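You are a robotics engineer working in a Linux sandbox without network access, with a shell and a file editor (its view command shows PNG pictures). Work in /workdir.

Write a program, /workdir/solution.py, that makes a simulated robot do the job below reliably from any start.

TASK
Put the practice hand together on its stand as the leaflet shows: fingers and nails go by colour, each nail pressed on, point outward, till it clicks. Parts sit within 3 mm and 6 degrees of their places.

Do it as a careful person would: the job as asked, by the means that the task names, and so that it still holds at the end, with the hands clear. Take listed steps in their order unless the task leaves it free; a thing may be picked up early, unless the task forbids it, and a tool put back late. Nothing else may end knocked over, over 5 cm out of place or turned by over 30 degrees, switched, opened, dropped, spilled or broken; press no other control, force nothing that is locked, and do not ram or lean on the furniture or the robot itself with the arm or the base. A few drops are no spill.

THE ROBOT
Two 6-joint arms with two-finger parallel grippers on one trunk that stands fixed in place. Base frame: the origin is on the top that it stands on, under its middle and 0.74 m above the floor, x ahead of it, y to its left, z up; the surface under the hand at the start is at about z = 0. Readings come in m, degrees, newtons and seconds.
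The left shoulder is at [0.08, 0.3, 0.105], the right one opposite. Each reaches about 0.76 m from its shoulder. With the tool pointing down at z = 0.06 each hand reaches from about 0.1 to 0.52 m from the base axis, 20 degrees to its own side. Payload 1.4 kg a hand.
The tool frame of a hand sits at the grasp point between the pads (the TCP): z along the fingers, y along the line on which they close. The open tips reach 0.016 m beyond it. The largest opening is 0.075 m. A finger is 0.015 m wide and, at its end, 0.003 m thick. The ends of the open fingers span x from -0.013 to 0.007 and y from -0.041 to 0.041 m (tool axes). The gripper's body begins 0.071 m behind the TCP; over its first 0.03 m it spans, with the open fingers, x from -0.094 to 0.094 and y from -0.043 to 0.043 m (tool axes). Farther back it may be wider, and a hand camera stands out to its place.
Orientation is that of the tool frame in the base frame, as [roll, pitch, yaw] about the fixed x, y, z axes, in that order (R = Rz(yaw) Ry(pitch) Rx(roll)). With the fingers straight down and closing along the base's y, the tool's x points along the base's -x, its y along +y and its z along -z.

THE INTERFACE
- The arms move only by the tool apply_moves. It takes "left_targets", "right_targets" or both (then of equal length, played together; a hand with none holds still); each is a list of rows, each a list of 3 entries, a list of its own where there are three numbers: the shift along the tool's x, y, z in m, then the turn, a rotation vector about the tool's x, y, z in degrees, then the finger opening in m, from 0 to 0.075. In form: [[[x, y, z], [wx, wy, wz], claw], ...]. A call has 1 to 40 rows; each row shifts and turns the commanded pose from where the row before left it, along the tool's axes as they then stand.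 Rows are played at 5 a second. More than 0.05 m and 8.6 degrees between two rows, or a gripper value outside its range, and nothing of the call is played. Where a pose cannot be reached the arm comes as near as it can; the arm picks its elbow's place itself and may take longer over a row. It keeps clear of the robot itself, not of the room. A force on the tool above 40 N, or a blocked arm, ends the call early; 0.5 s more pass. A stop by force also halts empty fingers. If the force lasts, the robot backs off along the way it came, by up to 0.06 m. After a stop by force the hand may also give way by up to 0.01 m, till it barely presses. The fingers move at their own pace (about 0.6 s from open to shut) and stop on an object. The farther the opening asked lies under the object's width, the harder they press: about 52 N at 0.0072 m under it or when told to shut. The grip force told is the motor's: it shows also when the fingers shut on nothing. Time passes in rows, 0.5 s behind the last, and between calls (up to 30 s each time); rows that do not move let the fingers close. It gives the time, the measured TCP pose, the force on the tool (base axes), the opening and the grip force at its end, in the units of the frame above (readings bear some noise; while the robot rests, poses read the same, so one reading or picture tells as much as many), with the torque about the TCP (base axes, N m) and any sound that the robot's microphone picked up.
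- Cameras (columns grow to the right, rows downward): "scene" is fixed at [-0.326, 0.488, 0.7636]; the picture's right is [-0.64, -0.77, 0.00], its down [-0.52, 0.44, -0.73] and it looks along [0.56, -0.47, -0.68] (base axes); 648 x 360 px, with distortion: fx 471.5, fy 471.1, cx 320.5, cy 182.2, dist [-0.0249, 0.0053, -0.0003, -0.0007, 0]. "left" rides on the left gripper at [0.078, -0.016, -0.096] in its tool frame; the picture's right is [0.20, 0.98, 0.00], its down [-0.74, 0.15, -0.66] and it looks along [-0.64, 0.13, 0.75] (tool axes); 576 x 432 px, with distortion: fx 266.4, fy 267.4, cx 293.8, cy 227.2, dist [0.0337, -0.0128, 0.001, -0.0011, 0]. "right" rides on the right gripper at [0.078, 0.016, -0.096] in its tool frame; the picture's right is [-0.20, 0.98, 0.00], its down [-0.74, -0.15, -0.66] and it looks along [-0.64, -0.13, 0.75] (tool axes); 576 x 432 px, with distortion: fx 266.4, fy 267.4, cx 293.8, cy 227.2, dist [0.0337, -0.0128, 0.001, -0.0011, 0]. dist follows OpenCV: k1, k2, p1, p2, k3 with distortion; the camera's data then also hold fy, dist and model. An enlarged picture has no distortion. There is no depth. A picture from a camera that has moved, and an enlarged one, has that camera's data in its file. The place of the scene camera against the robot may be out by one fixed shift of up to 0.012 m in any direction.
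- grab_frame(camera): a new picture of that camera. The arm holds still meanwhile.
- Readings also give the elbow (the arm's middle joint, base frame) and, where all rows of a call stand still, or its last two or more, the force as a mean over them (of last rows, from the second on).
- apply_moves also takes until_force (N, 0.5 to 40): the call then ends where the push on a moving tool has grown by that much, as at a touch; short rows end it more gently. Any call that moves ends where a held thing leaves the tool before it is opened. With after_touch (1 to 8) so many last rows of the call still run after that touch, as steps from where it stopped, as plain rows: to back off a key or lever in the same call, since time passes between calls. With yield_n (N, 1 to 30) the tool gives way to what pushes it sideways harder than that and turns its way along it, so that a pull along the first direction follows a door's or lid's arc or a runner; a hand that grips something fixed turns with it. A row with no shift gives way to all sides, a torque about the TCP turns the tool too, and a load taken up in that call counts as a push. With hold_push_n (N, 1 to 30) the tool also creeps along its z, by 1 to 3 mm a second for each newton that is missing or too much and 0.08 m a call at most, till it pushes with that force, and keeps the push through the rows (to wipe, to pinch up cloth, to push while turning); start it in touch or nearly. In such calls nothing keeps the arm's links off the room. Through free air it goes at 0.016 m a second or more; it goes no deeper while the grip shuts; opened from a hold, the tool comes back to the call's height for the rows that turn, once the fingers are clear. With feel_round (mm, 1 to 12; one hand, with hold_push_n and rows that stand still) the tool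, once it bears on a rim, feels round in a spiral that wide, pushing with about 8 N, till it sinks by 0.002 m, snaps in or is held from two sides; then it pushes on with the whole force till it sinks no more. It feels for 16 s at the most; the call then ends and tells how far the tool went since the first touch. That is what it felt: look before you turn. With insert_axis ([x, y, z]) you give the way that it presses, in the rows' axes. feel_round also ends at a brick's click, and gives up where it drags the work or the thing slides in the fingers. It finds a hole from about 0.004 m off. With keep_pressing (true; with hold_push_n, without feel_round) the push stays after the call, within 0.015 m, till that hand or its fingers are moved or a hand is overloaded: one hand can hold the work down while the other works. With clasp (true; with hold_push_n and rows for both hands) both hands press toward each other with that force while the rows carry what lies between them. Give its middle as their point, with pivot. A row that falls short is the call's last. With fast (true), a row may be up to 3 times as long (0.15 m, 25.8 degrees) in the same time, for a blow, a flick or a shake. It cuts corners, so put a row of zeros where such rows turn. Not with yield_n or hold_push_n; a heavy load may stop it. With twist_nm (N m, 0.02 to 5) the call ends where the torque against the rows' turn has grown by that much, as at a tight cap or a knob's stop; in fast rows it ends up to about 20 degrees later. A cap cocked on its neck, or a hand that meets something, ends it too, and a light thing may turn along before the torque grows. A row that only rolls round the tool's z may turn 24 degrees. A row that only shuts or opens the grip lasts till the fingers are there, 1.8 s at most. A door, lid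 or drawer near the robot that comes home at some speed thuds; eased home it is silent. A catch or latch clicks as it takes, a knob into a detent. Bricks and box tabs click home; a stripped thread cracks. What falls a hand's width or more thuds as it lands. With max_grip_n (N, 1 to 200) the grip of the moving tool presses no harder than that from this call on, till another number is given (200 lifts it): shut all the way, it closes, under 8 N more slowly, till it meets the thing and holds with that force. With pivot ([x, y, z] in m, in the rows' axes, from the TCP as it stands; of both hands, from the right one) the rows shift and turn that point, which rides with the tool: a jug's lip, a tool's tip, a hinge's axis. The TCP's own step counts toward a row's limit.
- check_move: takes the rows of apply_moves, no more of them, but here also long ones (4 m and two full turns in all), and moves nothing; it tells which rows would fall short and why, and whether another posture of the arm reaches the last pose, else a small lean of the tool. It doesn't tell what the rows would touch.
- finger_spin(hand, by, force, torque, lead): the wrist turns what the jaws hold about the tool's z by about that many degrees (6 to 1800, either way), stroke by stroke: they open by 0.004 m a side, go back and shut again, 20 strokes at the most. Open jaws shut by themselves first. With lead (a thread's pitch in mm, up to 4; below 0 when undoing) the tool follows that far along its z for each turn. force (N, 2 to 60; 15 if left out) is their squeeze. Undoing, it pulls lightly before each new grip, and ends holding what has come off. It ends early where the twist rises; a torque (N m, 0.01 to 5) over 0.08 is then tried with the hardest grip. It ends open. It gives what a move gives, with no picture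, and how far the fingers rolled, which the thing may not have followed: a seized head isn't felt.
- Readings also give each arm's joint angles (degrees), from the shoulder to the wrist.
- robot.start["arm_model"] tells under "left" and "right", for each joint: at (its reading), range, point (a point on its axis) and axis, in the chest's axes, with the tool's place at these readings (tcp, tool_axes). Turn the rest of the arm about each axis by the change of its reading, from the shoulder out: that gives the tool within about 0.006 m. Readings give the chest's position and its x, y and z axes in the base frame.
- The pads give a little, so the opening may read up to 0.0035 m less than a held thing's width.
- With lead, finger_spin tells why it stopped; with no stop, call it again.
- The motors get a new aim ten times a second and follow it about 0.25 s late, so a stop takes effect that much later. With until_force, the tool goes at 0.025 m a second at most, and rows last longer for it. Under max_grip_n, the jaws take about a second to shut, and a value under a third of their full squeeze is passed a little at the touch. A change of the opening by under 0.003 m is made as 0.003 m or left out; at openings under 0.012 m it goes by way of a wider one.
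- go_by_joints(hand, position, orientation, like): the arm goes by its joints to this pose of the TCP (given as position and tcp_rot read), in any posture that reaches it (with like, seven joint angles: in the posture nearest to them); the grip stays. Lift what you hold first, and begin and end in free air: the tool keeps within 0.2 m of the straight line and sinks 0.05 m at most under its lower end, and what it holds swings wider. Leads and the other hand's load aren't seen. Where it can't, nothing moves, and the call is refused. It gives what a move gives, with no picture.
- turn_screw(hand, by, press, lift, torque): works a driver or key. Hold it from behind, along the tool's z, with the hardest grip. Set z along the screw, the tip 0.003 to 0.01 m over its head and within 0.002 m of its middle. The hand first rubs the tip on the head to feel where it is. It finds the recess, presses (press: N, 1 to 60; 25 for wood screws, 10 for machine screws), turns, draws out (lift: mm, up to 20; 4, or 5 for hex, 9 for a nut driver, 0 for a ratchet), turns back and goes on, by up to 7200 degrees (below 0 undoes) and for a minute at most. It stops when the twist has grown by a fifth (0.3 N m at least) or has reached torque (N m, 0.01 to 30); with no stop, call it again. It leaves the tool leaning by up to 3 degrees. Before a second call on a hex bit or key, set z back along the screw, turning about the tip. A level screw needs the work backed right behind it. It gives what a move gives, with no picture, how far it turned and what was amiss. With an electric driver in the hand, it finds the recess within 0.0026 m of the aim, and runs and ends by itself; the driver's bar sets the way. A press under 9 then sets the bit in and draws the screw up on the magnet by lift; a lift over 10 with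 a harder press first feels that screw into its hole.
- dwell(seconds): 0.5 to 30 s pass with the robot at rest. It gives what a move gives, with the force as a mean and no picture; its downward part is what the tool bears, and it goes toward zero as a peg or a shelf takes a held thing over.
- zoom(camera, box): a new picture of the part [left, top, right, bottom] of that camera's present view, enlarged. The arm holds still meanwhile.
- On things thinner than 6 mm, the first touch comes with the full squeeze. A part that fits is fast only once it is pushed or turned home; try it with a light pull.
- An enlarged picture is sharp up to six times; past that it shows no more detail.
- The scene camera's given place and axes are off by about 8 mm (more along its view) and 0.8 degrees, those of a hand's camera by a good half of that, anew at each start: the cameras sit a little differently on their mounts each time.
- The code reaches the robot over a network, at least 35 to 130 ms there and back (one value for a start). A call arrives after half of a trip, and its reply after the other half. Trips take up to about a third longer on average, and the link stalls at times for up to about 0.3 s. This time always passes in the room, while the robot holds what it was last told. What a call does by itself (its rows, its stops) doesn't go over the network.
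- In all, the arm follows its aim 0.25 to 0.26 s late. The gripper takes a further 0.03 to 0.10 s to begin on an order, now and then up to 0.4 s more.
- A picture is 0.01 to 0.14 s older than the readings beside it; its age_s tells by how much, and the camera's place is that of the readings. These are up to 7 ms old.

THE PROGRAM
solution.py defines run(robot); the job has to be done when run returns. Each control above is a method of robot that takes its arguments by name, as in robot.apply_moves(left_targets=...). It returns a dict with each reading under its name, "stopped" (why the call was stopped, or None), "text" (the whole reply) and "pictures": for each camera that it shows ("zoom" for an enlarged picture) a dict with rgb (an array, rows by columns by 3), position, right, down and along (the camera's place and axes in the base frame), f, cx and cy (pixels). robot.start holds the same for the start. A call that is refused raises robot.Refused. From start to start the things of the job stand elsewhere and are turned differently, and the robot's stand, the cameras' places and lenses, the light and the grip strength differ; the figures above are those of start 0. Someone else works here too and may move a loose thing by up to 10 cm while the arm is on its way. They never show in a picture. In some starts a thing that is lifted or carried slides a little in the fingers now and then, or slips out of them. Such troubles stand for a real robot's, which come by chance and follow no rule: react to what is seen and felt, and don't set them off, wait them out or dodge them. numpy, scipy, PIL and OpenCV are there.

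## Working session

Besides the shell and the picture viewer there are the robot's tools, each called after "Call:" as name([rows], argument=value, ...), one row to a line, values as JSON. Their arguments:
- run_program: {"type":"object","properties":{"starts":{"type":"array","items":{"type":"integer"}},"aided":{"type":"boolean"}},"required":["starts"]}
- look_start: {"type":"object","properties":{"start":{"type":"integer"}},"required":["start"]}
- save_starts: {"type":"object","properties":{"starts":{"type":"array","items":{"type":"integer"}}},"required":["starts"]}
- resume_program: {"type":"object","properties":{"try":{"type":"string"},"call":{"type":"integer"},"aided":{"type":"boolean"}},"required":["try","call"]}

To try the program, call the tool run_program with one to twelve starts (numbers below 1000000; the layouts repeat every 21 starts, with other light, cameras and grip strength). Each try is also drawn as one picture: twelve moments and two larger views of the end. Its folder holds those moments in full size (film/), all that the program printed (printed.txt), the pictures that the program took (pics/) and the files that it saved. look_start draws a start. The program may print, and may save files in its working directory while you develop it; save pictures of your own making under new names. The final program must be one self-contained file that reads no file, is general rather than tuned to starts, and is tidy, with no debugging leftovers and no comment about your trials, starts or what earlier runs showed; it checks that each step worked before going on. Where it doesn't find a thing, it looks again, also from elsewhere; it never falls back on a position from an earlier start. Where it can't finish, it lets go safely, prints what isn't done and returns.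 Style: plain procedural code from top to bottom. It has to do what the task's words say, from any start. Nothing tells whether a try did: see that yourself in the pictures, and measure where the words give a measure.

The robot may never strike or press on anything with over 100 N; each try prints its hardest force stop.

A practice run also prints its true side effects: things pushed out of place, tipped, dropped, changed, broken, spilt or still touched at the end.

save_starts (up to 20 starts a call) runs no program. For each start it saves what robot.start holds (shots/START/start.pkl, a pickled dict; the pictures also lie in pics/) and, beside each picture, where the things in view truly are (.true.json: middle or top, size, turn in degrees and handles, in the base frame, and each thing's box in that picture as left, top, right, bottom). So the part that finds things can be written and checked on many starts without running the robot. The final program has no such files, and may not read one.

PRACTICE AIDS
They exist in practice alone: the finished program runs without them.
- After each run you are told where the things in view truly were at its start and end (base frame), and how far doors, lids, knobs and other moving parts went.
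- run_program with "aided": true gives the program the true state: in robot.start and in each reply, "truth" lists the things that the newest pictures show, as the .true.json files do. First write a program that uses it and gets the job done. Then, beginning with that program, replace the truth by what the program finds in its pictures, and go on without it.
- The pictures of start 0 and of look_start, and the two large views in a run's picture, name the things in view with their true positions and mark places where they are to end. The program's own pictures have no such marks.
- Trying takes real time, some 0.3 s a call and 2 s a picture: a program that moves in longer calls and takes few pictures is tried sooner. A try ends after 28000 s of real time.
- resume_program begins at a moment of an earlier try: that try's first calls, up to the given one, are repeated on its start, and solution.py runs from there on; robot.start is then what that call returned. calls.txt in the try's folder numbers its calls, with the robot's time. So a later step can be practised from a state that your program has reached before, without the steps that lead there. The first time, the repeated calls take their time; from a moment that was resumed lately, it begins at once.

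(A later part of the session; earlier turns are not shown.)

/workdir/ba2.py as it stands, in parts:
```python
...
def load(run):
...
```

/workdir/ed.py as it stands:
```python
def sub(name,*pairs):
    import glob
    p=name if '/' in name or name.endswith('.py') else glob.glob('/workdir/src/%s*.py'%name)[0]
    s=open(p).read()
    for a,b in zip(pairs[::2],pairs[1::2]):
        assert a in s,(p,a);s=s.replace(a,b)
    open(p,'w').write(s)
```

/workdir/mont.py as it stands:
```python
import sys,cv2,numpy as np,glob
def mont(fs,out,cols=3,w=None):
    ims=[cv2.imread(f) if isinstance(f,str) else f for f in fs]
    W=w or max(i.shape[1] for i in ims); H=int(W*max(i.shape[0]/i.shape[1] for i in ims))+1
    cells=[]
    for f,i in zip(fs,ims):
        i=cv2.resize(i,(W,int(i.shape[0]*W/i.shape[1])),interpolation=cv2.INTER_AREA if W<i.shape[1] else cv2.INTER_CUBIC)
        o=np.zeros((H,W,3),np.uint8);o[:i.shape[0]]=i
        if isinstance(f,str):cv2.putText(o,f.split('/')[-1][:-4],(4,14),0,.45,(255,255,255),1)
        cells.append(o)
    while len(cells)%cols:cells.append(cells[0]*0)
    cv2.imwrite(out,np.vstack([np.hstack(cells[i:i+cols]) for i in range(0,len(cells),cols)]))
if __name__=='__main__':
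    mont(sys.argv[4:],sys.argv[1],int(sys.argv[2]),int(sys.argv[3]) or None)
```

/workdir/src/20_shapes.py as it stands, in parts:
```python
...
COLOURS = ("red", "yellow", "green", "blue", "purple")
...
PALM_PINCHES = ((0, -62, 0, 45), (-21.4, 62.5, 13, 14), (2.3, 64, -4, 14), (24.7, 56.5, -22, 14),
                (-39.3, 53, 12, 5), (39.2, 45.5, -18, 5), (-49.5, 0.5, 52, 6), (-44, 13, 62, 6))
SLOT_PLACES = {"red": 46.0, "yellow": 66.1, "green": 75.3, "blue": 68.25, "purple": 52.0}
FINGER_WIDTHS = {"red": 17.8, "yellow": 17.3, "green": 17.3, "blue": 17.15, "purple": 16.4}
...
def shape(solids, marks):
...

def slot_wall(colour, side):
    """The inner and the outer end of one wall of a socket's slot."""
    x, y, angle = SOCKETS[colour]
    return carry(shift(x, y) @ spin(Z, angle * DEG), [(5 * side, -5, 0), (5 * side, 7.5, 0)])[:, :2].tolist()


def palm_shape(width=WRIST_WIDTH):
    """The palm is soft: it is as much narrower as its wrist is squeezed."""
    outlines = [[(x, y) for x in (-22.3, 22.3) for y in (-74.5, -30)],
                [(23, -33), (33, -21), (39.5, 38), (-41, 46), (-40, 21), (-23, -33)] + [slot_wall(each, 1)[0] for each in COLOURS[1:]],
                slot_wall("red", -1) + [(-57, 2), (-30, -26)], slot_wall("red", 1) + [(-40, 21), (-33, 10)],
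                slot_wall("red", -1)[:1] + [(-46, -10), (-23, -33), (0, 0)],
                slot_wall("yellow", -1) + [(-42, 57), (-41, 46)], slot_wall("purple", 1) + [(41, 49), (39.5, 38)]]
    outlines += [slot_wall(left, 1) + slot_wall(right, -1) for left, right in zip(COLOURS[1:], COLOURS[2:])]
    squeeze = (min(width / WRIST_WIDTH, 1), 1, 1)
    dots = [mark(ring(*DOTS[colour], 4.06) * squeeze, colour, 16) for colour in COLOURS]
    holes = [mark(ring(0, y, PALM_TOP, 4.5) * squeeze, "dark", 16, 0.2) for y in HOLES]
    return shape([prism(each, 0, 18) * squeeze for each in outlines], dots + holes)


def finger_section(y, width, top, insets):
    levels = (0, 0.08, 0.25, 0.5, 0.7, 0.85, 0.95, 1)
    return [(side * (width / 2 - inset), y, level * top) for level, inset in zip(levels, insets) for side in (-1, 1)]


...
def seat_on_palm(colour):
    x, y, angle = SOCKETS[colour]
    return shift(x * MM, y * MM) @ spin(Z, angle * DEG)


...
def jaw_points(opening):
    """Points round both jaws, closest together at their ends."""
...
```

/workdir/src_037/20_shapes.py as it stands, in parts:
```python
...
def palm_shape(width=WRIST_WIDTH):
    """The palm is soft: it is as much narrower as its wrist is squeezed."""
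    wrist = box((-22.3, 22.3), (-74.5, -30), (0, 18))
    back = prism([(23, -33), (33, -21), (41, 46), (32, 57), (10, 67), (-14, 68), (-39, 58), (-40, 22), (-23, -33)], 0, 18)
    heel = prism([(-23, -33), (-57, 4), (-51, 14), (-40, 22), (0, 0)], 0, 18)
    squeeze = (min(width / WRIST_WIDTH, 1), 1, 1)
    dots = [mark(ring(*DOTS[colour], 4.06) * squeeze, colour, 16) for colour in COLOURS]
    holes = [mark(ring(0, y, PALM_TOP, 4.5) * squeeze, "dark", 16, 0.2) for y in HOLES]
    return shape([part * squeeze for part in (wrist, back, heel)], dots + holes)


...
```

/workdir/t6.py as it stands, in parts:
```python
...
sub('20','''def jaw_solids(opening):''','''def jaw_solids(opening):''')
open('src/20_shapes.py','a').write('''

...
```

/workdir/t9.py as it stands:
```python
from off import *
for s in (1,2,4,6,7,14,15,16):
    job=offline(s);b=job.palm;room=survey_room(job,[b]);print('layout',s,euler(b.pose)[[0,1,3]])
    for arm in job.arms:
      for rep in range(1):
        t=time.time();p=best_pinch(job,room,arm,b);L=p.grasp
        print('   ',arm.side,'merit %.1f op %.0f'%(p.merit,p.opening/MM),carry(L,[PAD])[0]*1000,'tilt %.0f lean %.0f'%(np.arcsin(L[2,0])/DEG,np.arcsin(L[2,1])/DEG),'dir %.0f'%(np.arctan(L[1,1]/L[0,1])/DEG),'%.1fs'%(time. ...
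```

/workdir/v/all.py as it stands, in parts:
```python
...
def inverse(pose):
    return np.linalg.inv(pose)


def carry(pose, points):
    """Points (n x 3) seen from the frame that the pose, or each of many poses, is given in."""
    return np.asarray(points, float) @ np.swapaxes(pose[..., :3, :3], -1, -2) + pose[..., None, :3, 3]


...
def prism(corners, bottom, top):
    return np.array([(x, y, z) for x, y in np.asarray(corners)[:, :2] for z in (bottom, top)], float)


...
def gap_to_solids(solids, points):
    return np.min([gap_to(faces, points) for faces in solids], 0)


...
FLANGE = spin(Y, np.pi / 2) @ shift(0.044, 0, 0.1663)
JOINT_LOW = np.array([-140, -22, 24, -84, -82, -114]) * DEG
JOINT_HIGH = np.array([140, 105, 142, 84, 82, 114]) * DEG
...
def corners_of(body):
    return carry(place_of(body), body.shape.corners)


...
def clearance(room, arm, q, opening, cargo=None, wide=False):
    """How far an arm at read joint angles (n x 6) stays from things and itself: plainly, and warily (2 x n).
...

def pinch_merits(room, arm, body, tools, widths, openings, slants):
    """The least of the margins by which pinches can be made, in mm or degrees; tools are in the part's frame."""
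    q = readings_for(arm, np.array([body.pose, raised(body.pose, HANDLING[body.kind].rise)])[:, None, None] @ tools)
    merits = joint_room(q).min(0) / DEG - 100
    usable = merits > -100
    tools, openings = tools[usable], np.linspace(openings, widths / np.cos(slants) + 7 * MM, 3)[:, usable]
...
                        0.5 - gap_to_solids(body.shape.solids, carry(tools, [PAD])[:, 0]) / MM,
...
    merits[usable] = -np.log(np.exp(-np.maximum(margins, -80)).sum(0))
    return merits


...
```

Call:
run_program(starts=[1,2,6,7,14,15], aided=true)

```text
start 1: the program ran to its end; ended at 233 s after 146 calls; force stops 0; side effects: none; picture: runs/038_start1/film.png
truly, at the start (base frame, m): hand stand middle [0.508, -0.066, 0.015], turned 9.0 degrees; practice palm middle [0.712, 0.081, 0.011], turned -6.0 degrees; red ball thumb middle [0.04, 0.122, 0.008], turned -101.0 degrees; yellow ball finger middle [0.3, 0.124, 0.008], turned 8.0 degrees; green ball finger middle [0.092, -0.014, 0.008], turned -22.0 degrees; blue ball finger middle [0.352, 0.148, 0.008], turned 15.0 degrees; purple ball finger middle [0.226, 0.085, 0.008], turned 3.0 degrees; red almond nail middle [0.336, 0.011, 0.006], turned -155.0 degrees; yellow almond nail middle [0.176, 0.032, 0.006], turned 51.0 degrees; green almond nail middle [0.377, 0.07, 0.006], turned 52.0 degrees; blue almond nail middle [0.277, -0.236, 0.006], turned 4.0 degrees; purple almond nail middle [0.203, -0.147, 0.006], turned 79.0 degrees; leaflet middle [0.58, -0.344, 0.133], turned 175.0 degrees; tip holder middle [0.245, -0.047, 0.01], turned 0.0 degrees
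truly, at the end (base frame, m): hand stand middle [0.508, -0.066, 0.015], turned 9.0 degrees; practice palm middle [0.516, -0.107, 0.023], turned 9.0 degrees; red ball thumb middle [0.04, 0.122, 0.008], turned -101.0 degrees; yellow ball finger middle [0.3, 0.124, 0.008], turned 8.0 degrees; green ball finger middle [0.092, -0.014, 0.008], turned -22.0 degrees; blue ball finger middle [0.352, 0.148, 0.008], turned 15.0 degrees; purple ball finger middle [0.226, 0.085, 0.008], turned 3.0 degrees; red almond nail middle [0.336, 0.011, 0.006], turned -155.0 degrees; yellow almond nail middle [0.176, 0.032, 0.006], turned 51.0 degrees; green almond nail middle [0.377, 0.07, 0.006], turned 52.0 degrees; blue almond nail middle [0.277, -0.236, 0.006], turned 4.0 degrees; purple almond nail middle [0.203, -0.147, 0.006], turned 79.0 degrees; leaflet middle [0.58, -0.344, 0.133], turned 175.0 degrees; tip holder middle [0.245, -0.047, 0.01], turned 0.0 degrees

start 2: the program ran to its end; ended at 267 s after 161 calls; force stops 0; side effects: none; picture: runs/038_start2/film.png
truly, at the start (base frame, m): hand stand middle [0.494, -0.021, 0.015], turned -3.0 degrees; practice palm middle [0.744, -0.133, 0.011], turned 49.0 degrees; red ball thumb middle [0.187, 0.056, 0.008], turned -98.0 degrees; yellow ball finger middle [0.297, 0.069, 0.008], turned 108.0 degrees; green ball finger middle [0.135, 0.162, 0.008], turned 3.0 degrees; blue ball finger middle [0.415, 0.202, 0.008], turned 62.0 degrees; purple ball finger middle [0.211, 0.197, 0.008], turned 159.0 degrees; red almond nail middle [0.29, 0.0, 0.006], turned -93.0 degrees; yellow almond nail middle [0.124, 0.13, 0.009], turned -98.0 degrees; green almond nail middle [0.346, -0.074, 0.02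], turned -4.0 degrees; blue almond nail middle [0.287, -0.08, 0.011], turned -167.0 degrees; purple almond nail middle [0.236, -0.015, 0.006], turned -154.0 degrees; leaflet middle [0.446, -0.352, 0.133], turned -178.0 degrees; tip holder middle [0.254, -0.072, 0.01], turned -4.0 degrees
truly, at the end (base frame, m): hand stand middle [0.494, -0.021, 0.015], turned -3.0 degrees; practice palm middle [0.493, -0.064, 0.023], turned -3.0 degrees; red ball thumb middle [0.187, 0.056, 0.008], turned -98.0 degrees; yellow ball finger middle [0.297, 0.069, 0.008], turned 108.0 degrees; green ball finger middle [0.135, 0.162, 0.008], turned 3.0 degrees; blue ball finger middle [0.416, 0.205, 0.008], turned 58.0 degrees; purple ball finger middle [0.211, 0.197, 0.008], turned 159.0 degrees; red almond nail middle [0.29, 0.0, 0.006], turned -93.0 degrees; yellow almond nail middle [0.124, 0.13, 0.009], turned -98.0 degrees; green almond nail middle [0.346, -0.074, 0.02], turned -4.0 degrees; blue almond nail middle [0.287, -0.08, 0.011], turned -167.0 degrees; purple almond nail middle [0.236, -0.015, 0.006], turned -154.0 degrees; leaflet middle [0.446, -0.352, 0.133], turned -178.0 degrees; tip holder middle [0.254, -0.072, 0.01], turned -4.0 degrees

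start 6: the program ran to its end; ended at 261 s after 174 calls; force stops 0; side effects: none; picture: runs/038_start6/film.png
truly, at the start (base frame, m): hand stand middle [0.498, -0.061, 0.015], turned 1.0 degrees; practice palm middle [0.736, -0.002, 0.011], turned 46.0 degrees; red ball thumb middle [0.15, -0.21, 0.008], turned 40.0 degrees; yellow ball finger middle [0.384, 0.168, 0.008], turned 20.0 degrees; green ball finger middle [0.164, 0.081, 0.008], turned -179.0 degrees; blue ball finger middle [0.36, 0.056, 0.008], turned 3.0 degrees; purple ball finger middle [0.276, 0.128, 0.008], turned 83.0 degrees; red almond nail middle [0.291, -0.043, 0.02], turned 0.0 degrees; yellow almond nail middle [0.086, 0.0, 0.006], turned 163.0 degrees; green almond nail middle [0.316, -0.125, 0.006], turned -169.0 degrees; blue almond nail middle [0.245, -0.043, 0.02], turned 0.0 degrees; purple almond nail middle [0.277, 0.057, 0.006], turned 119.0 degrees; leaflet middle [0.455, -0.334, 0.133], turned -173.0 degrees; tip holder middle [0.245, -0.047, 0.01], turned 0.0 degrees
truly, at the end (base frame, m): hand stand middle [0.496, -0.062, 0.015], turned 0.0 degrees; practice palm middle [0.497, -0.105, 0.023], turned 0.0 degrees; red ball thumb middle [0.15, -0.21, 0.008], turned 40.0 degrees; yellow ball finger middle [0.384, 0.168, 0.008], turned 20.0 degrees; green ball finger middle [0.164, 0.081, 0.008], turned -179.0 degrees; blue ball finger middle [0.36, 0.056, 0.008], turned 3.0 degrees; purple ball finger middle [0.276, 0.128, 0.008], turned 83.0 degrees; red almond nail middle [0.291, -0.043, 0.02], turned 0.0 degrees; yellow almond nail middle [0.086, 0.0, 0.006], turned 163.0 degrees; green almond nail middle [0.316, -0.125, 0.006], turned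 -169.0 degrees; blue almond nail middle [0.245, -0.043, 0.02], turned 0.0 degrees; purple almond nail middle [0.277, 0.057, 0.006], turned 119.0 degrees; tip holder middle [0.245, -0.047, 0.01], turned 0.0 degrees; leaflet middle [0.455, -0.334, 0.133], turned -173.0 degrees

start 7: the program ran to its end; ended at 508 s after 261 calls; force stops 0; side effects: none; picture: runs/038_start7/film.png
truly, at the start (base frame, m): hand stand middle [0.48, -0.054, 0.015], turned -1.0 degrees; practice palm middle [0.72, -0.03, 0.011], turned -162.0 degrees; red ball thumb middle [0.04, 0.078, 0.008], turned 95.0 degrees; yellow ball finger middle [0.289, 0.07, 0.008], turned 0.0 degrees; green ball finger middle [0.142, 0.179, 0.008], turned -53.0 degrees; blue ball finger middle [0.369, 0.141, 0.008], turned 115.0 degrees; purple ball finger middle [0.21, 0.059, 0.008], turned 169.0 degrees; red almond nail middle [0.293, 0.142, 0.006], turned -117.0 degrees; yellow almond nail middle [0.156, 0.01, 0.006], turned 57.0 degrees; green almond nail middle [0.339, 0.041, 0.006], turned -22.0 degrees; blue almond nail middle [0.238, -0.005, 0.006], turned 26.0 degrees; purple almond nail middle [0.174, -0.036, 0.005], turned -72.0 degrees; leaflet middle [0.59, -0.332, 0.133], turned 172.0 degrees; tip holder middle [0.217, -0.074, 0.01], turned -7.0 degrees
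truly, at the end (base frame, m): hand stand middle [0.48, -0.054, 0.015], turned -1.0 degrees; practice palm middle [0.729, -0.102, 0.011], turned -152.0 degrees; red ball thumb middle [0.04, 0.078, 0.008], turned 95.0 degrees; yellow ball finger middle [0.289, 0.07, 0.008], turned 0.0 degrees; green ball finger middle [0.142, 0.179, 0.008], turned -53.0 degrees; blue ball finger middle [0.369, 0.141, 0.008], turned 115.0 degrees; purple ball finger middle [0.21, 0.059, 0.008], turned 169.0 degrees; red almond nail middle [0.293, 0.142, 0.006], turned -117.0 degrees; yellow almond nail middle [0.156, 0.01, 0.006], turned 57.0 degrees; green almond nail middle [0.339, 0.041, 0.006], turned -22.0 degrees; blue almond nail middle [0.238, -0.005, 0.006], turned 26.0 degrees; purple almond nail middle [0.174, -0.036, 0.005], turned -72.0 degrees; leaflet middle [0.59, -0.332, 0.133], turned 172.0 degrees

start 14: the program ran to its end; ended at 187 s after 129 calls; force stops 0; side effects: none; picture: runs/038_start14/film.png
truly, at the start (base frame, m): hand stand middle [0.493, -0.023, 0.015], turned 0.0 degrees; practice palm middle [0.749, 0.09, 0.011], turned -125.0 degrees; red ball thumb middle [0.299, 0.193, 0.008], turned -104.0 degrees; yellow ball finger middle [0.285, 0.077, 0.008], turned -11.0 degrees; green ball finger middle [0.098, 0.055, 0.008], turned -92.0 degrees; blue ball finger middle [0.465, 0.18, 0.008], turned 4.0 degrees; purple ball finger middle [0.353, 0.062, 0.008], turned 174.0 degrees; red almond nail middle [0.344, -0.116, 0.006], turned 39.0 degrees; yellow almond nail middle [0.228, -0.128, 0.006], turned 136.0 degrees; green almond nail middle [0.373, -0.039, 0.006], turned 23.0 degrees; blue almond nail middle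 [0.234, 0.049, 0.006], turned -94.0 degrees; purple almond nail middle [0.168, -0.139, 0.006], turned -123.0 degrees; leaflet middle [0.536, -0.321, 0.133], turned -170.0 degrees; tip holder middle [0.245, -0.047, 0.01], turned 0.0 degrees
truly, at the end (base frame, m): hand stand middle [0.492, -0.024, 0.015], turned 0.0 degrees; practice palm middle [0.493, -0.066, 0.023], turned 0.0 degrees; red ball thumb middle [0.299, 0.193, 0.008], turned -104.0 degrees; yellow ball finger middle [0.285, 0.077, 0.008], turned -11.0 degrees; green ball finger middle [0.098, 0.055, 0.008], turned -92.0 degrees; blue ball finger middle [0.465, 0.18, 0.008], turned 4.0 degrees; purple ball finger middle [0.353, 0.062, 0.008], turned 174.0 degrees; red almond nail middle [0.344, -0.116, 0.006], turned 39.0 degrees; yellow almond nail middle [0.228, -0.128, 0.006], turned 136.0 degrees; green almond nail middle [0.373, -0.039, 0.006], turned 23.0 degrees; blue almond nail middle [0.234, 0.049, 0.006], turned -94.0 degrees; purple almond nail middle [0.168, -0.139, 0.006], turned -123.0 degrees; leaflet middle [0.536, -0.321, 0.133], turned -170.0 degrees; tip holder middle [0.245, -0.047, 0.01], turned 0.0 degrees

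start 15: the program ran to its end; ended at 615 s after 333 calls; force stops 0; side effects: none; picture: runs/038_start15/film.png
truly, at the start (base frame, m): hand stand middle [0.488, -0.037, 0.015], turned 5.0 degrees; practice palm middle [0.753, 0.042, 0.011], turned 115.0 degrees; red ball thumb middle [0.231, -0.161, 0.008], turned -89.0 degrees; yellow ball finger middle [0.317, 0.17, 0.008], turned 21.0 degrees; green ball finger middle [0.202, 0.166, 0.008], turned 75.0 degrees; blue ball finger middle [0.375, 0.158, 0.008], turned -13.0 degrees; purple ball finger middle [0.197, 0.032, 0.008], turned 32.0 degrees; red almond nail middle [0.321, -0.154, 0.006], turned 138.0 degrees; yellow almond nail middle [0.257, 0.083, 0.006], turned -43.0 degrees; green almond nail middle [0.33, -0.009, 0.006], turned -147.0 degrees; blue almond nail middle [0.247, -0.113, 0.006], turned -116.0 degrees; purple almond nail middle [0.148, -0.178, 0.006], turned -81.0 degrees; leaflet middle [0.51, -0.326, 0.133], turned -174.0 degrees; tip holder middle [0.245, -0.047, 0.01], turned 0.0 degrees
truly, at the end (base frame, m): hand stand middle [0.488, -0.037, 0.015], turned 5.0 degrees; practice palm middle [0.791, 0.035, 0.011], turned 133.0 degrees; red ball thumb middle [0.231, -0.161, 0.008], turned -89.0 degrees; yellow ball finger middle [0.317, 0.17, 0.008], turned 21.0 degrees; green ball finger middle [0.202, 0.166, 0.008], turned 75.0 degrees; blue ball finger middle [0.375, 0.158, 0.008], turned -13.0 degrees; purple ball finger middle [0.197, 0.032, 0.008], turned 32.0 degrees; red almond nail middle [0.321, -0.154, 0.006], turned 138.0 degrees; blue almond nail middle [0.247, -0.113, 0.006], turned -116.0 degrees; purple almond nail middle [0.148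, -0.178, 0.006], turned -81.0 degrees; leaflet middle [0.51, -0.326, 0.133], turned -174.0 degrees
```

```bash
cd /workdir && for s in 1 2 6 7 15; do echo == $s; grep -av "] fit\|] snap\|CHECK\|leaflet \[\| force \|renewed\|peek" runs/038_start$s/log.txt | sed 's/seated False clicked False //' | cut -c1-170 | head -24; done
```

```text
== 1
[86] advance palm [221.1 157.  -12.    0.1   0.1 -14.3] T [712.  81.  11.] yaw -6 tilt 0
[86] pinch left merit 0.4 opening 13 [ -45.    61.7   22.9  110.7  -23.  -146. ] [[-40.1  56.9  16.2]]
[107] shut 8.1 T [712.  83.  15.] yaw -4 tilt 5
[109] lifted T [715.  89.  22.] yaw 4 tilt 16 6.0
[109] deliver [ -45.1   60.6   21.8  110.5  -23.2 -144.9] seat inf rest 4.3 [517. 201.]
[118] review palm [ 60.4 315.6 -12.    0.4   0.1   9.5] TRUE off [ 64.1 313.  -12.    9. ] tilt 0
[118] advance palm [ 60.4 315.5 -11.7   0.2   0.1   9.4] T [531. 210.  11.] yaw 18 tilt 0
[118] pick left [ -0.  -41.7  19.5 -90.    0.  153. ] cost 3.8
[133] shut 43.4 T [531. 210.  11.] yaw 17 tilt 0
[134] deliver [  1.4 -41.1  20.1 -88.9   0.2 154.4] seat inf rest 3.8 [455. 249.]
[142] review palm [-14.1 360.8 -13.   -0.1   0.5 -24.5] TRUE off [ -9.7 359.9 -12.  -25. ] tilt 0
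[142] advance palm [-13.6 361.2 -11.9   0.1   0.1 -24.3] T [449. 249.  11.] yaw -16 tilt 0
[142] pick left [   0.   -49.    18.8  -90.    -0.  -162. ] cost 2.1
[153] shut 43.6 T [448. 250.  11.] yaw -16 tilt 0
[154] deliver [   1.9  -49.5   17.6  -89.5   -1.3 -159.1] seat inf rest 2.8 [151. 139.]
[168] review palm [-328.   298.6  -10.3   -0.9   -0.6  110.2] TRUE off [-323.4  302.4  -12.   110. ] tilt 0
[168] advance palm [-328.4  298.8  -11.5    0.1   -0.1  110.2] T [162. 139.  11.] yaw 119 tilt 0
[168] pick right [ -0.  -44.6  18.9 -90.    0.  171. ] cost 1.0
[182] SETBACK the palm is not where it was
[192] advance palm [-301.8  317.1  -11.4    0.1   -0.1  109.6] T [183. 160.  11.] yaw 118 tilt 0
[192] pick right [ -0.  -43.1  19.4 -90.    0.  162. ] cost 2.2
[203] shut 43.4 T [184. 160.  11.] yaw 118 tilt 0
[204] deliver [  1.9 -44.4  21.1 -90.3  -1.3 162.1] seat 1.9 rest 2.2 [145. 127.]
[230] set in 0 0 [-0.1 -0.6  7.6 -0.2 -6.4  0.5] TRUE off [-0.9  0.2  6.  -1. ] tilt 5
== 2
[90] advance palm [249.8 -54.  -12.3  -0.    0.1  51.5] T [ 744. -133.   11.] yaw 49 tilt 0
[90] pinch right merit 0.6 opening 14 [-43.9  61.3  23.3 -67.7  13.3 140.2] [[-40.2  57.2  15.5]]
[121] shut 6.3 T [ 746. -121.   15.] yaw 62 tilt 5
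[122] lifted T [ 736. -118.   22.] yaw 66 tilt 8 5.7
[122] deliver [-44.4  60.9  24.2 -67.9  12.9 140.3] seat inf rest 3.9 [527. 235.]
[149] advance palm [ -7.2 320.1 -12.5  -0.    0.1 120.5] T [512. 255.  11.] yaw 118 tilt 0
[149] pick left [ -0.  -44.6  18.9 -90.    0.  171. ] cost 1.3
[160] shut 44.699999999999996 T [512. 254.  11.] yaw 118 tilt 0
[161] deliver [  1.5 -43.8  17.6 -89.9  -0.4 173. ] seat inf rest 1.8 [321. 181.]
[172] review palm [-189.9  231.9  -12.     0.4    1.7   31.9] TRUE off [-191.9  229.8  -12.    33. ] tilt 0
[172] advance palm [-189.3  231.7  -12.3    0.     0.2   32. ] T [316. 172.  11.] yaw 30 tilt 0
[172] pick right [   0.   -49.    18.8  -90.    -0.  -162. ] cost 0.3
[184] SETBACK the palm is not where it was
[199] advance palm [-211.5  310.5  -12.1    0.     0.1   49. ] T [299. 252.  11.] yaw 47 tilt 0
[199] pick left [ -0.  -44.6  18.9 -90.    0.  171. ] cost 1.3
[208] shut 44.1 T [298. 251.  11.] yaw 46 tilt 0
[210] deliver [  1.9 -45.   18.9 -89.6  -0.2 171.3] seat inf rest 1.5 [327. 171.]
[217] review palm [-184.4  223.6  -11.8    1.     0.9   38.8] TRUE off [-186.1  221.5  -12.    39. ] tilt 0
[217] advance palm [-183.9  223.2  -12.1    0.1    0.2   38.7] T [322. 163.  11.] yaw 36 tilt 0
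[217] pick right [   0.   -58.    18.8  -90.    -0.  -162. ] cost 0.3
[234] shut 43.7 T [321. 163.  11.] yaw 36 tilt 0
[236] deliver [   2.   -58.5   18.7  -89.9   -0.1 -162.3] seat 0.1 rest 1.3 [307. 139.]
[263] set in 0 0 [-0.4  1.1  1.5  0.8  0.2 -0. ] TRUE off [-0.  -0.1  0.  -0. ] tilt 1
[267] review palm [-1.1  0.7  0.5 -0.8  0.8  0.1] TRUE off [-0.  -0.1  0.  -0. ] tilt 0
== 6
[86] advance palm [235.2 102.5 -12.5  -0.1   0.1  45.2] T [736.  -2.  11.] yaw 46 tilt 0
[86] pinch left merit -0.1 opening 14 [-42.9  64.1  24.2 -97.9  25.9 136.1] [[-40.4  58.   17.4]]
[110] shut 5.0 T [733.  -8.  28.] yaw 42 tilt 21
[112] DESYNC left [-10.9   4.7 -20.3   1.8   3.7  -0.1] at [-26.2  66.1  34.1  36.1   1.7  34.4]
[113] SETBACK the left arm was held up
[114] DESYNC left [-10.1   6.2 -19.8   1.7   3.5   0.1] at [-26.1  62.2  38.8  40.2   1.7  34.2]
[115] SETBACK the left arm was held up
[115] advance palm [197.4 124.5 -15.1   7.1   6.3  45.7] T [700.  10.  24.] yaw 41 tilt 16
[115] deliver [-42.4  65.   23.2 -97.2  26.1 135.9] seat 2.2 rest 4.5 [539. 161.]
[124] review palm [ 30.4 256.9 -13.   -0.8   0.   24.8] TRUE off [ 30.4 254.1 -12.   25. ] tilt 0
[124] advance palm [ 30.1 257.5 -13.1  -0.3   0.1  24.9] T [528. 148.  11.] yaw 26 tilt 0
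[124] pick left [ -0.  -50.7  19.5 -90.    0.  153. ] cost 4.3
[139] shut 42.7 T [528. 148.  11.] yaw 25 tilt 0
[141] deliver [  1.4 -50.2  20.4 -89.1   1.3 153.1] seat inf rest 4.3 [467. 163.]
[150] review palm [-36.3 265.2 -13.1  -0.1   0.7 -23.5] TRUE off [-38.8 264.4 -12.  -24. ] tilt 0
[150] advance palm [-35.9 265.3 -12.5  -0.1   0.2 -23.4] T [456. 163.  11.] yaw -23 tilt 0
[150] pick left [   0.   -58.    18.8   90.     0.  -162. ] cost 2.0
[166] shut 43.9 T [455. 163.  11.] yaw -24 tilt 0
[168] deliver [  -0.   -57.9   18.5   90.3   -0.2 -162.2] seat inf rest 2.6 [ 207. -131.]
[185] review palm [-300.   -29.9   -9.9   -0.4   -0.4  106.3] TRUE off [-305.6  -26.8  -12.   106. ] tilt 0
[185] advance palm [-300.9  -30.1  -11.4    0.1    0.1  106.3] T [ 207. -139.   11.] yaw 107 tilt 0
[185] pick right [ -0.  -44.6  18.9 -90.    0.  171. ] cost 0.8
[205] shut 43.2 T [ 208. -140.   11.] yaw 106 tilt 0
[207] deliver [  1.6 -45.6  19.8 -89.6  -1.7 167.9] seat 0.8 rest 3.8 [ 187. -141.]
== 7
[81] advance palm [ 222.1   63.9  -12.7   -0.3    0.2 -161.1] T [720. -30.  11.] yaw -162 tilt 0
[81] pinch right merit -0.3 opening 26 [ 31.5  59.6  24.4  89.3  36.4 175.2] [[25.8 59.3 16.7]]
[102] SETBACK the right arm cannot reach
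[104] advance palm [ 234.3   57.5  -12.4   -0.1    0.3 -162.5] T [720. -30.  11.] yaw -162 tilt 0
[104] pinch right merit -0.4 opening 25 [ 31.6  60.2  23.8 -96.5 -37.3 161.9] [[25.7 59.  16.3]]
[130] shut 0.0 T [723. -23.  11.] yaw -159 tilt 0
[130] SETBACK the jaws missed the palm
[132] DESYNC right [ -8.2   8.8 -18.    0.3   2.7   1.6] at [ 16.4  68.8  24.   45.1 -22.4 -84.8]
[133] SETBACK the right arm was held up
[149] advance palm [ 240.1   65.2  -13.    -0.2    0.2 -161.4] T [722. -22.  11.] yaw -161 tilt 0
[149] pinch right merit -0.5 opening 26 [  31.5   57.9   19.7   76.6   39.2 -179.9] [[25.4 58.2 12.3]]
[174] shut 0.6 T [724. -20.  10.] yaw -159 tilt 0
[174] SETBACK the jaws missed the palm
[177] DESYNC right [ -0.7  -3.3 -27.   -0.6   1.9  -0.4] at [14.4 68.2 29.  39.9  4.4 99.1]
[177] SETBACK the right arm was held up
[190] advance palm [ 237.9   69.1  -13.2   -0.3    0.2 -159.5] T [724. -20.  11.] yaw -159 tilt 0
[190] pinch right merit -0.5 opening 26 [ 32.   61.1  23.8 -99.6 -39.1 156.9] [[25.9 59.4 16.7]]
[209] shut 0.0 T [725. -20.  10.] yaw -158 tilt 0
[209] SETBACK the jaws missed the palm
[211] DESYNC right [ -8.3  -2.2 -29.   -1.1   3.9   0.1] at [ 14.6  62.8  39.1  35.3 -22.6 -85.9]
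[212] SETBACK the right arm was held up
[222] advance palm [ 232.7   71.8  -13.1   -0.3    0.2 -158.5] T [724. -20.  11.] yaw -159 tilt 0
[222] pinch right merit -0.5 opening 26 [ 31.5  58.1  19.4  77.5  39.  179.9] [[25.5 58.4 12. ]]
[242] shut 0.7 T [727. -19.  11.] yaw -155 tilt 0
== 15
[86] advance palm [257.5 102.9 -13.1   0.1   0.3 110.5] T [753.  42.  11.] yaw 115 tilt 0
[86] pinch left merit -0.2 opening 27 [   5.9   73.2   23.7  104.    35.2 -155.9] [[ 2.5 67.3 17. ]]
[111] shut 0.0 T [760.  40.  11.] yaw 120 tilt 0
[111] SETBACK the jaws missed the palm
[126] advance palm [264.6 100.2 -13.2   0.1   0.2 115.6] T [760.  40.  11.] yaw 120 tilt 0
[126] pinch left merit -0.4 opening 26 [   7.2   72.1   23.    99.1   39.5 -160.3] [[ 2.5 67.1 16.4]]
[154] shut 0.0 T [762.  40.  11.] yaw 121 tilt 0
[154] SETBACK the jaws missed the palm
[157] DESYNC left [ -3.5   1.5 -29.1   1.    2.4  -0.1] at [-29.1  72.7  28.6  35.6  -5.2 109.1]
[158] SETBACK the left arm was held up
[168] advance palm [265.8  99.9 -13.2   0.1   0.3 116.5] T [762.  40.  11.] yaw 121 tilt 0
[168] pinch left merit -0.5 opening 27 [ 30.7  63.9  23.  -86.2 -36.9 147. ] [[25.8 59.3 16.2]]
[190] shut 0.0 T [762.  40.  11.] yaw 121 tilt 0
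[190] SETBACK the jaws missed the palm
[192] DESYNC left [ -5.2   1.4 -27.3   1.1   2.6  -0.2] at [-22.1  70.1  29.7  34.   -8.4 -61.3]
[193] SETBACK the left arm was held up
[205] advance palm [263.4 100.6 -13.2   0.2   0.2 115. ] T [760.  41.  11.] yaw 120 tilt 0
[205] pinch left merit -0.4 opening 25 [   7.1   72.4   23.3   98.3   38.4 -159.2] [[ 2.5 67.3 16.6]]
[227] shut 0.0 T [761.  41.  11.] yaw 121 tilt 0
[227] SETBACK the jaws missed the palm
[229] DESYNC left [ -4.    0.7 -30.    0.5   2.6  -0.6] at [-29.2  71.9  29.3  37.9  -4.7 110.5]
[230] SETBACK the left arm was held up
[241] advance palm [265.2 100.2 -13.3   0.1   0.2 116. ] T [761.  41.  11.] yaw 121 tilt 0
[241] pinch left merit -0.5 opening 26 [   7.3   72.1   22.1   98.8   40.  -160.5] [[ 2.5 67.1 15.6]]
```

```bash
cd /workdir && grep -a "^\[\(8[0-9]\|9[0-9]\|1[0-3][0-9]\)\]" runs/038_start7/log.txt | cut -c1-150 | head -24; echo;  grep -a "^\[\(8[6-9]\|9[0-9]\|1[0-5][0-9]\)\]" runs/038_start15/log.txt | cut -c1-150 | head -24; ls runs/038_start7/film
```

```text
[81] fit 19 left stand m0.85 n93 s2.7 [-5.2 -0.8 -0.1  0.  -0.1 -0.3]
[81] leaflet [0.59, -0.332, 0.133] 172.0
[81] CHECKPOINT 44
[81] advance palm [ 222.1   63.9  -12.7   -0.3    0.2 -161.1] seated False clicked False T [720. -30.  11.] yaw -162 tilt 0
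[81] pinch right merit -0.3 opening 26 [ 31.5  59.6  24.4  89.3  36.4 175.2] [[25.8 59.3 16.7]]
[102] fit 20 right palm m0.89 n88 s4.7 [14.3 -7.6  3.7  0.1 -0.5 -1.5]
[102] SETBACK the right arm cannot reach
[104] advance palm [ 234.3   57.5  -12.4   -0.1    0.3 -162.5] seated False clicked False T [720. -30.  11.] yaw -162 tilt 0
[104] pinch right merit -0.4 opening 25 [ 31.6  60.2  23.8 -96.5 -37.3 161.9] [[25.7 59.  16.3]]
[118] fit 21 right palm m0.87 n97 s2.4 [ 2.3 -1.3  0.9 -0.2 -0.1 -0.1]
[120] fit 22 right palm m0.19 n17 s4.6 [ 2.7  0.1  3.4 -0.  -0.6 -0.1]
[130] shut 0.0 T [723. -23.  11.] yaw -159 tilt 0
[130] SETBACK the jaws missed the palm
[132] DESYNC right [ -8.2   8.8 -18.    0.3   2.7   1.6] at [ 16.4  68.8  24.   45.1 -22.4 -84.8]
[133] renewed right [0.08, -0.24, 0.12, -0.11, 0.06, 0.07]
[133] SETBACK the right arm was held up

[86] fit 19 left stand m0.84 n81 s1.7 [ 0.6  3.4 -2.1  0.3 -0.1  0.4]
[86] leaflet [0.51, -0.326, 0.133] -174.0
[86] CHECKPOINT 44
[86] advance palm [257.5 102.9 -13.1   0.1   0.3 110.5] seated False clicked False T [753.  42.  11.] yaw 115 tilt 0
[86] pinch left merit -0.2 opening 27 [   5.9   73.2   23.7  104.    35.2 -155.9] [[ 2.5 67.3 17. ]]
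[99] fit 20 left palm m0.96 n107 s0.8 [-0.2  0.3  1.4  0.1 -0.1 -0.2]
[100] fit 21 left palm m0.88 n99 s0.6 [ 0.3 -0.1  0.5 -0.  -0.   0. ]
[111] shut 0.0 T [760.  40.  11.] yaw 120 tilt 0
[111] SETBACK the jaws missed the palm
[116] fit 22 left palm m0.96 n108 s0.5 [ 0.3  1.   0.4 -0.1 -0.   0.2]
[126] fit 23 left palm m0.88 n99 s1.6 [ 0.8 -0.9  1.4  0.1 -0.3  0. ]
[126] advance palm [264.6 100.2 -13.2   0.1   0.2 115.6] seated False clicked False T [760.  40.  11.] yaw 120 tilt 0
[126] pinch left merit -0.4 opening 26 [   7.2   72.1   23.    99.1   39.5 -160.3] [[ 2.5 67.1 16.4]]
[142] fit 24 left palm m0.93 n104 s0.3 [-0.1 -0.3  0.  -0.   0.  -0. ]
[144] fit 25 left palm m0.96 n107 s0.7 [-0.2  0.5 -0.3  0.   0.1  0. ]
[154] shut 0.0 T [762.  40.  11.] yaw 121 tilt 0
[154] SETBACK the jaws missed the palm
[157] DESYNC left [ -3.5   1.5 -29.1   1.    2.4  -0.1] at [-29.1  72.7  28.6  35.6  -5.2 109.1]
[158] renewed left [0.09, -0.03, -0.4, 0.47, 0.14, -0.09]
[158] SETBACK the left arm was held up
00_0s.png
01_16s.png
02_51s.png
03_73s.png
04_117s.png
05_139s.png
06_187s.png
07_221s.png
08_287s.png
09_346s.png
10_447s.png
11_508s.png
```

```bash
cd /workdir && python3 mont.py v/a.png 3 576 runs/038_start15/f021.jpg runs/038_start15/f025.jpg runs/038_start7/f022.jpg runs/038_start7/film/04_117s.png runs/038_start15/film/0[34]*.png; cat > t11.py <<'E'
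import numpy as np,glob
np.set_printoptions(precision=1,suppress=True,linewidth=200)
f=sorted(glob.glob('runs/038_start15/misses.npy'));m=np.load(f[0])
for r in m:
    if 98<r[-1]<113 or 142<r[-1]<158:print(int(r[-1]),'miss',r[1:4]*1e3,'lead',np.degrees(r[7:13]),'want',np.degrees(r[25:31]-r[19:25]),'got',np.degrees(r[37:43]-r[19:25]))
E
python3 t11.py
```

```text
99 miss [ 0.7  1.6 -2. ] lead [ 0.1  0.  -0.   0.1  0.1  0.1] want [-12.   18.5 -23.7  -4.9 -58.6  20.4] got [-11.9  18.9 -24.2  -4.5 -58.7  20.6]
100 miss [-1.   3.  -0.9] lead [ 0.  -0.1  0.1 -0.1  0.2 -0. ] want [  0.1   8.2 -12.3   3.7   0.5   0.4] got [ 0.3  6.5 -8.8  1.9  0.8  0.6]
102 miss [-1.4  0.4 -0.9] lead [-0.1  0.3 -0.3  0.3  0.  -0.1] want [ 0.1  1.7  3.  -4.8 -0.1 -0.2] got [ 0.1  1.6  3.  -4.2  0.1 -0.2]
103 miss [-1.1 -0.4  1.9] lead [-0.1  0.3 -0.2 -0.1 -0.1 -0.1] want [ 0.   0.3  0.  -0.6 -0.3  0. ] got [-0.  -0.1  0.1 -0.2 -0.1 -0. ]
104 miss [-1.  -0.8  1.5] lead [-0.1  0.5 -0.6 -0.3 -0.2 -0.1] want [ 0.   0.3  0.  -0.5  0.   0. ] got [-0.1  0.3 -0.4  0.2  0.   0. ]
104 miss [-0.7  0.1  1.2] lead [-0.1  0.5 -0.2 -0.6 -0.2 -0.1] want [ 0.   0.2  0.  -0.3  0.   0. ] got [-0.  -0.   0.1 -0.1 -0.  -0. ]
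105 miss [ 0.3 -0.5  1.8] lead [-0.1  0.6 -0.5 -0.8 -0.2 -0.1] want [ 0.   0.2  0.  -0.3  0.   0. ] got [ 0.  -0.1  0.3 -0.6  0.2 -0. ]
106 miss [0.2 0.  1.3] lead [-0.1  0.8 -0.8 -0.6 -0.5 -0.1] want [ 0.   0.1  0.   0.  -0.3  0. ] got [ 0.   0.  -0.1  0.1 -0.1  0. ]
107 miss [-0.1 -1.3  1.7] lead [-0.1  0.9 -0.8 -0.9 -0.6 -0.1] want [ 0.   0.1  0.   0.  -0.2  0. ] got [-0.1 -0.   0.1 -0.1 -0.2 -0.1]
108 miss [0.1 0.  1.8] lead [-0.1  1.  -0.8 -0.6 -0.7 -0.1] want [0.  0.1 0.  0.  0.  0. ] got [ 0.  -0.3  0.5 -0.4  0.   0. ]
109 miss [ 0.3 -0.7  1.1] lead [-0.1  1.2 -1.2 -0.2 -0.7 -0.1] want [0.  0.1 0.  0.  0.  0. ] got [-0.   0.3 -0.6  0.3  0.   0. ]
142 miss [  2.   -1.9 -14.6] lead [-0.1  0.9 -0.6 -0.6 -0.2 -0. ] want [  1.2   4.   11.1 -29.   12.  219. ] got [  1.2   6.1   9.8 -29.2  12.1 219.1]
143 miss [ 1.3 -2.  -8.5] lead [-0.1  0.7 -0.5 -0.5 -0.2 -0. ] want [  0.3   8.  -14.5   5.9   0.3   0.1] got [  0.1  10.  -16.7   6.3   0.2   0.1]
145 miss [ 3.9 -3.6 15.8] lead [-0.   0.6 -0.3 -0.6 -0.1 -0. ] want [ 0.2 -1.7  8.4 -6.4  0.3  0. ] got [ 0.  -2.8  8.8 -8.1  0.1  0. ]
146 miss [ 4.7 -4.2 14.4] lead [ 0.   0.9 -0.5 -0.3  0.  -0. ] want [ 0.   1.1  0.   1.2 -0.4  0. ] got [-0.3  1.4 -2.3  1.1 -1.3 -0.1]
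147 miss [ 6.4 -1.8 15. ] lead [ 0.3  0.8 -0.2 -0.3  0.4 -0. ] want [0.  0.7 0.  1.9 0.7 0. ] got [ 0.   0.7 -1.7  1.3  0.2  0.1]
148 miss [ 6.  -1.7 14.8] lead [ 0.3  0.7  0.2  0.1  0.6 -0.3] want [0.  0.7 0.  2.  0.5 0. ] got [ 0.   0.3 -0.8  0.7  0.1 -0. ]
148 miss [ 5.8 -1.9 14.1] lead [ 0.3  1.   0.6  0.5  0.9 -0.3] want [0.  0.8 0.  2.  0.5 0. ] got [ 0.   0.2 -0.5  0.5  0.2 -0.1]
149 miss [ 5.5 -2.1 14.3] lead [ 0.3  1.3  0.9  0.8  1.1 -0.3] want [0.  0.7 0.  1.8 0.3 0. ] got [ 0.  -0.6  1.3 -0.9  0.1  0. ]
150 miss [ 5.3 -2.2 13.2] lead [ 0.3  1.7  0.6  1.2  1.2 -0.3] want [0.  0.7 0.  1.7 0.2 0. ] got [ 0.   0.1 -0.2  0.1  0.   0.1]
151 miss [ 5.  -2.7 12.8] lead [ 0.3  2.   0.8  1.5  1.3 -0.3] want [0.  0.7 0.  1.7 0.  0. ] got [ 0.  -0.2  0.4 -0.2 -0.   0.3]
152 miss [ 4.9 -2.9 12.8] lead [ 0.3  2.   0.5  1.9  1.3 -0.6] want [0.  0.6 0.  1.7 0.  0. ] got [-0.  -0.1  0.2 -0.2 -0.1 -0.1]
156 miss [ -3.5   1.5 -29.1] lead [ 0.3  2.   0.2  2.   1.3 -0.6] want [ 0.   0.7 -8.3  7.5  0.   0. ] got [ 0.1  2.3 -6.7  7.   0.4 -0.1]
```

View /workdir/v/a.png

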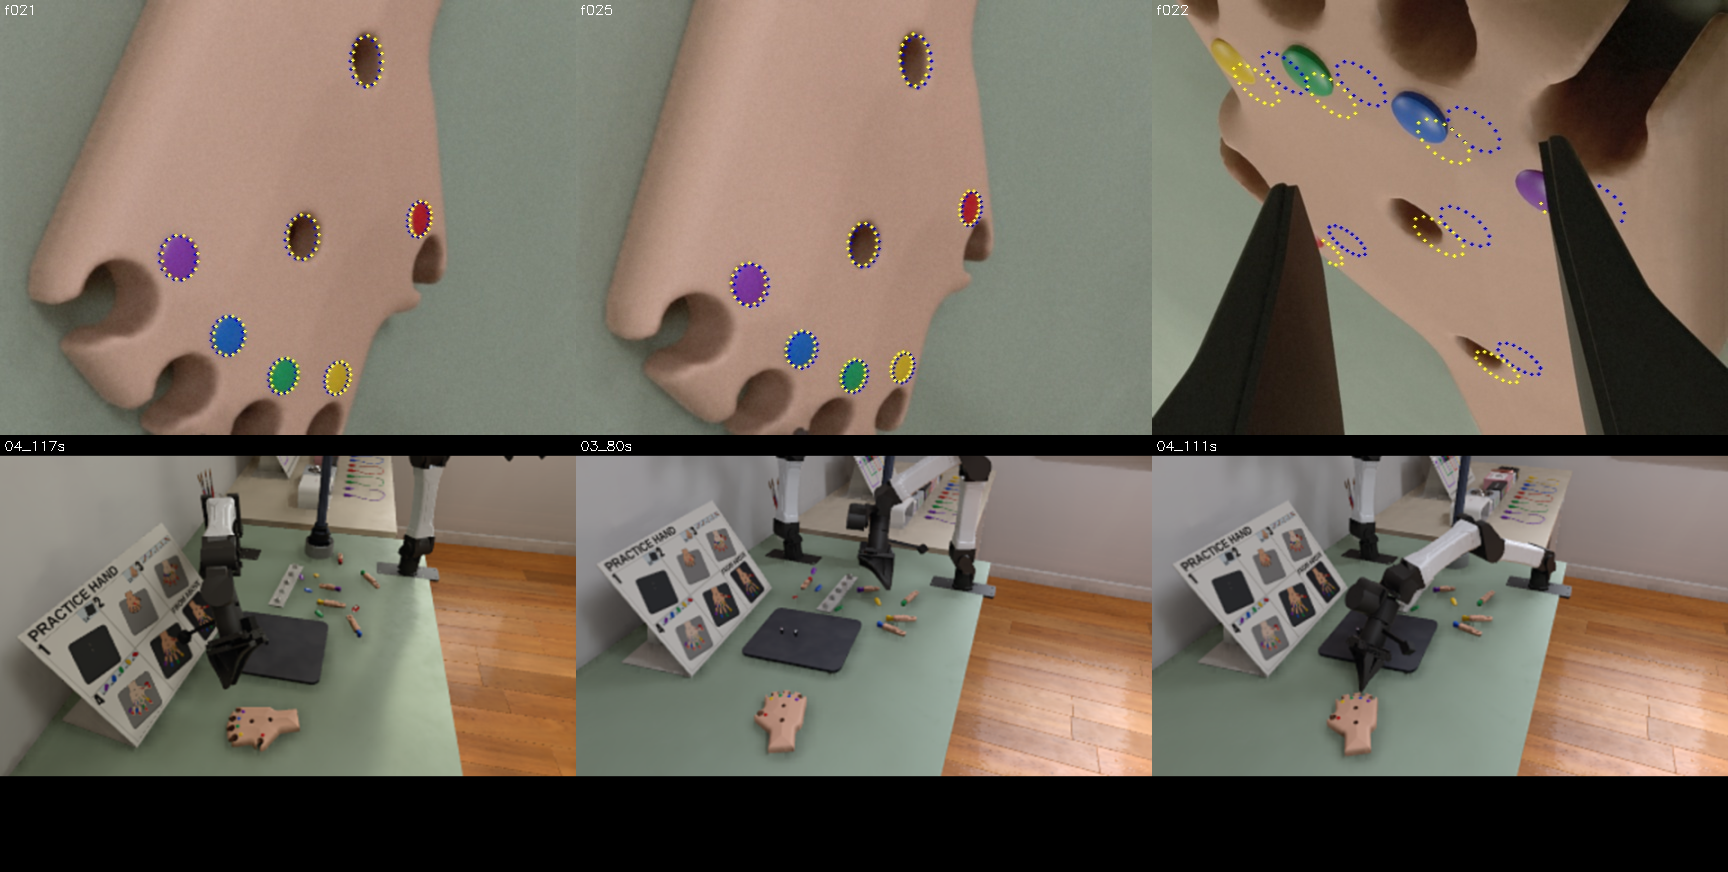

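```bash
cd /workdir && cat > e.py <<'E'
from ed import sub
s=open('src/20_shapes.py').read();o=open('src_037/20_shapes.py').read()
a=s.index('def slot_wall');b=s.index('def finger_section');s=s[:a]+o[o.index('def palm_shape'):o.index('def finger_section')]+s[b:]
open('src/20_shapes.py','w').write(s)
sub('20','''    back = prism([(23, -33), (33, -21), (41, 46), (32, 57), (10, 67), (-14, 68), (-39, 58), (-40, 22), (-23, -33)], 0, 18)
    heel = prism([(-23, -33), (-57, 4), (-51, 14), (-40, 22), (0, 0)], 0, 18)
''','''    back = prism([(23, -33), (34, -21), (42, 50), (32, 57), (18, 65), (9, 68), (-5, 69), (-15, 68), (-30, 64), (-41, 59),
                  (-44, 46), (-42, 22), (-23, -33)], 0, 18)
    heel = prism([(-23, -33), (-56, 0), (-56, 5), (-51, 15), (-42, 20), (0, 0)], 0, 18)
''')
sub('30','[-140, -22, 24,','[-140, -22, 29,')
sub('86','def pinch_merits(','''def gap_to_part(body, points):
    """How far points lie outside a part, where the palm's sockets and their slots count as outside."""
    gaps = gap_to_solids(body.shape.solids, points)
    for colour in COLOURS if body.kind == "palm" else ():
        x, y, _ = np.moveaxis(carry(inverse(seat_on_palm(colour)), points), -1, 0)
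        gaps = np.max([gaps, SOCKET_RADIUS * MM - np.hypot(x, y), np.minimum(SOCKET_MOUTH * MM / 2 - np.abs(x), y)], 0)
    return gaps


def pinch_merits(''','''    margins = np.array([merits[usable] + 100, clearance(room, arm, q[0, usable], openings[0])[0] / MM,
                        gap_to_solids(body.shape.solids, carry(tools, jaw_points(openings))).min((0, 2)) / MM,
                        0.5 - gap_to_solids(body.shape.solids, carry(tools, [PAD])[:, 0]) / MM,
                        4.5 - slants[usable] / (10 * DEG)])
''','''    jaws = carry(tools, jaw_points(openings))
    higher_tip = np.max([carry(body.pose, jaw)[..., Z].min(-1) for jaw in np.split(jaws[0], 2, 1)], 0)
    margins = np.array([merits[usable] + 100, clearance(room, arm, q[0, usable], openings[0])[0] / MM + 1,
                        gap_to_part(body, jaws).min((0, 2)) / MM, 1 - gap_to_part(body, carry(tools, [PAD])[:, 0]) / MM,
                        (0.8 * corners_of(body)[:, Z].max() - higher_tip) / MM, 5 - slants[usable] / (10 * DEG)])
''','+ 7 * MM, 3)','+ 7 * MM, 2)')
sub('20','SLOT_PLACES =','SOCKET_RADIUS = 6.9\nSOCKET_MOUTH = 9.6\nSLOT_PLACES =','(-39.3, 53, 12, 5), (39.2, 45.5, -18, 5), (-49.5, 0.5, 52, 6), (-44, 13, 62, 6)','(-40.5, 53, 12, 5), (40.3, 45, -18, 4), (-50, -0.5, 52, 5), (-43.5, 14.5, 62, 6)')
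E
python3 e.py; time python3 t9.py | grep -v "merit -[0-9][0-9]"
```

```text
layout 1 [719.5  83.1  -6. ]
    left merit 1.3 op 12 [-54.7   3.2  16.8] tilt -48 lean -2 dir 51 2.7s
    right merit -1.3 op 15 [-56.    4.2   9.3] tilt 14 lean -46 dir 68 0.8s
layout 2 [ 746.5 -125.7   49. ]
    left merit -7.0 op 41 [ 3.  73.9 11.4] tilt 20 lean -46 dir -41 0.8s
    right merit 1.0 op 14 [-54.8   3.3  16.6] tilt -48 lean -6 dir 54 2.5s
layout 4 [ 749.9   94.5 -128. ]
    left merit 2.6 op 57 [ -0.  -70.7  12.1] tilt -48 lean 1 dir 4 1.3s
layout 6 [738.9   5.2  46. ]
    left merit 0.7 op 26 [-22.   65.1  15.9] tilt -50 lean 4 dir 10 2.1s
    right merit -0.3 op 16 [-41.3  56.6  11.6] tilt 16 lean -38 dir 4 1.7s
layout 7 [ 714.  -35. -162.]
    left merit -4.4 op 61 [ -0.  -72.   14.2] tilt -42 lean 23 dir 17 1.0s
    right merit -0.0 op 12 [41.8 49.5 13.1] tilt 13 lean 33 dir -20 1.9s
layout 14 [ 747.2   82.4 -125. ]
    left merit 3.1 op 54 [ -0.  -70.5  13.9] tilt -48 lean 0 dir 0 1.3s
layout 15 [747.3  47.3 115. ]
    left merit -0.3 op 26 [25.8 59.3 13.8] tilt -29 lean -32 dir 3 1.8s
    right merit -1.5 op 16 [-41.7  58.6  14.6] tilt 22 lean 40 dir 54 1.5s
layout 16 [754.7 -79.3 -65. ]
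    right merit 0.6 op 57 [ -0.  -72.   17.3] tilt -46 lean 4 dir -10 1.1s
real	0m22.926s
user	0m21.652s
sys	0m1.392s
```

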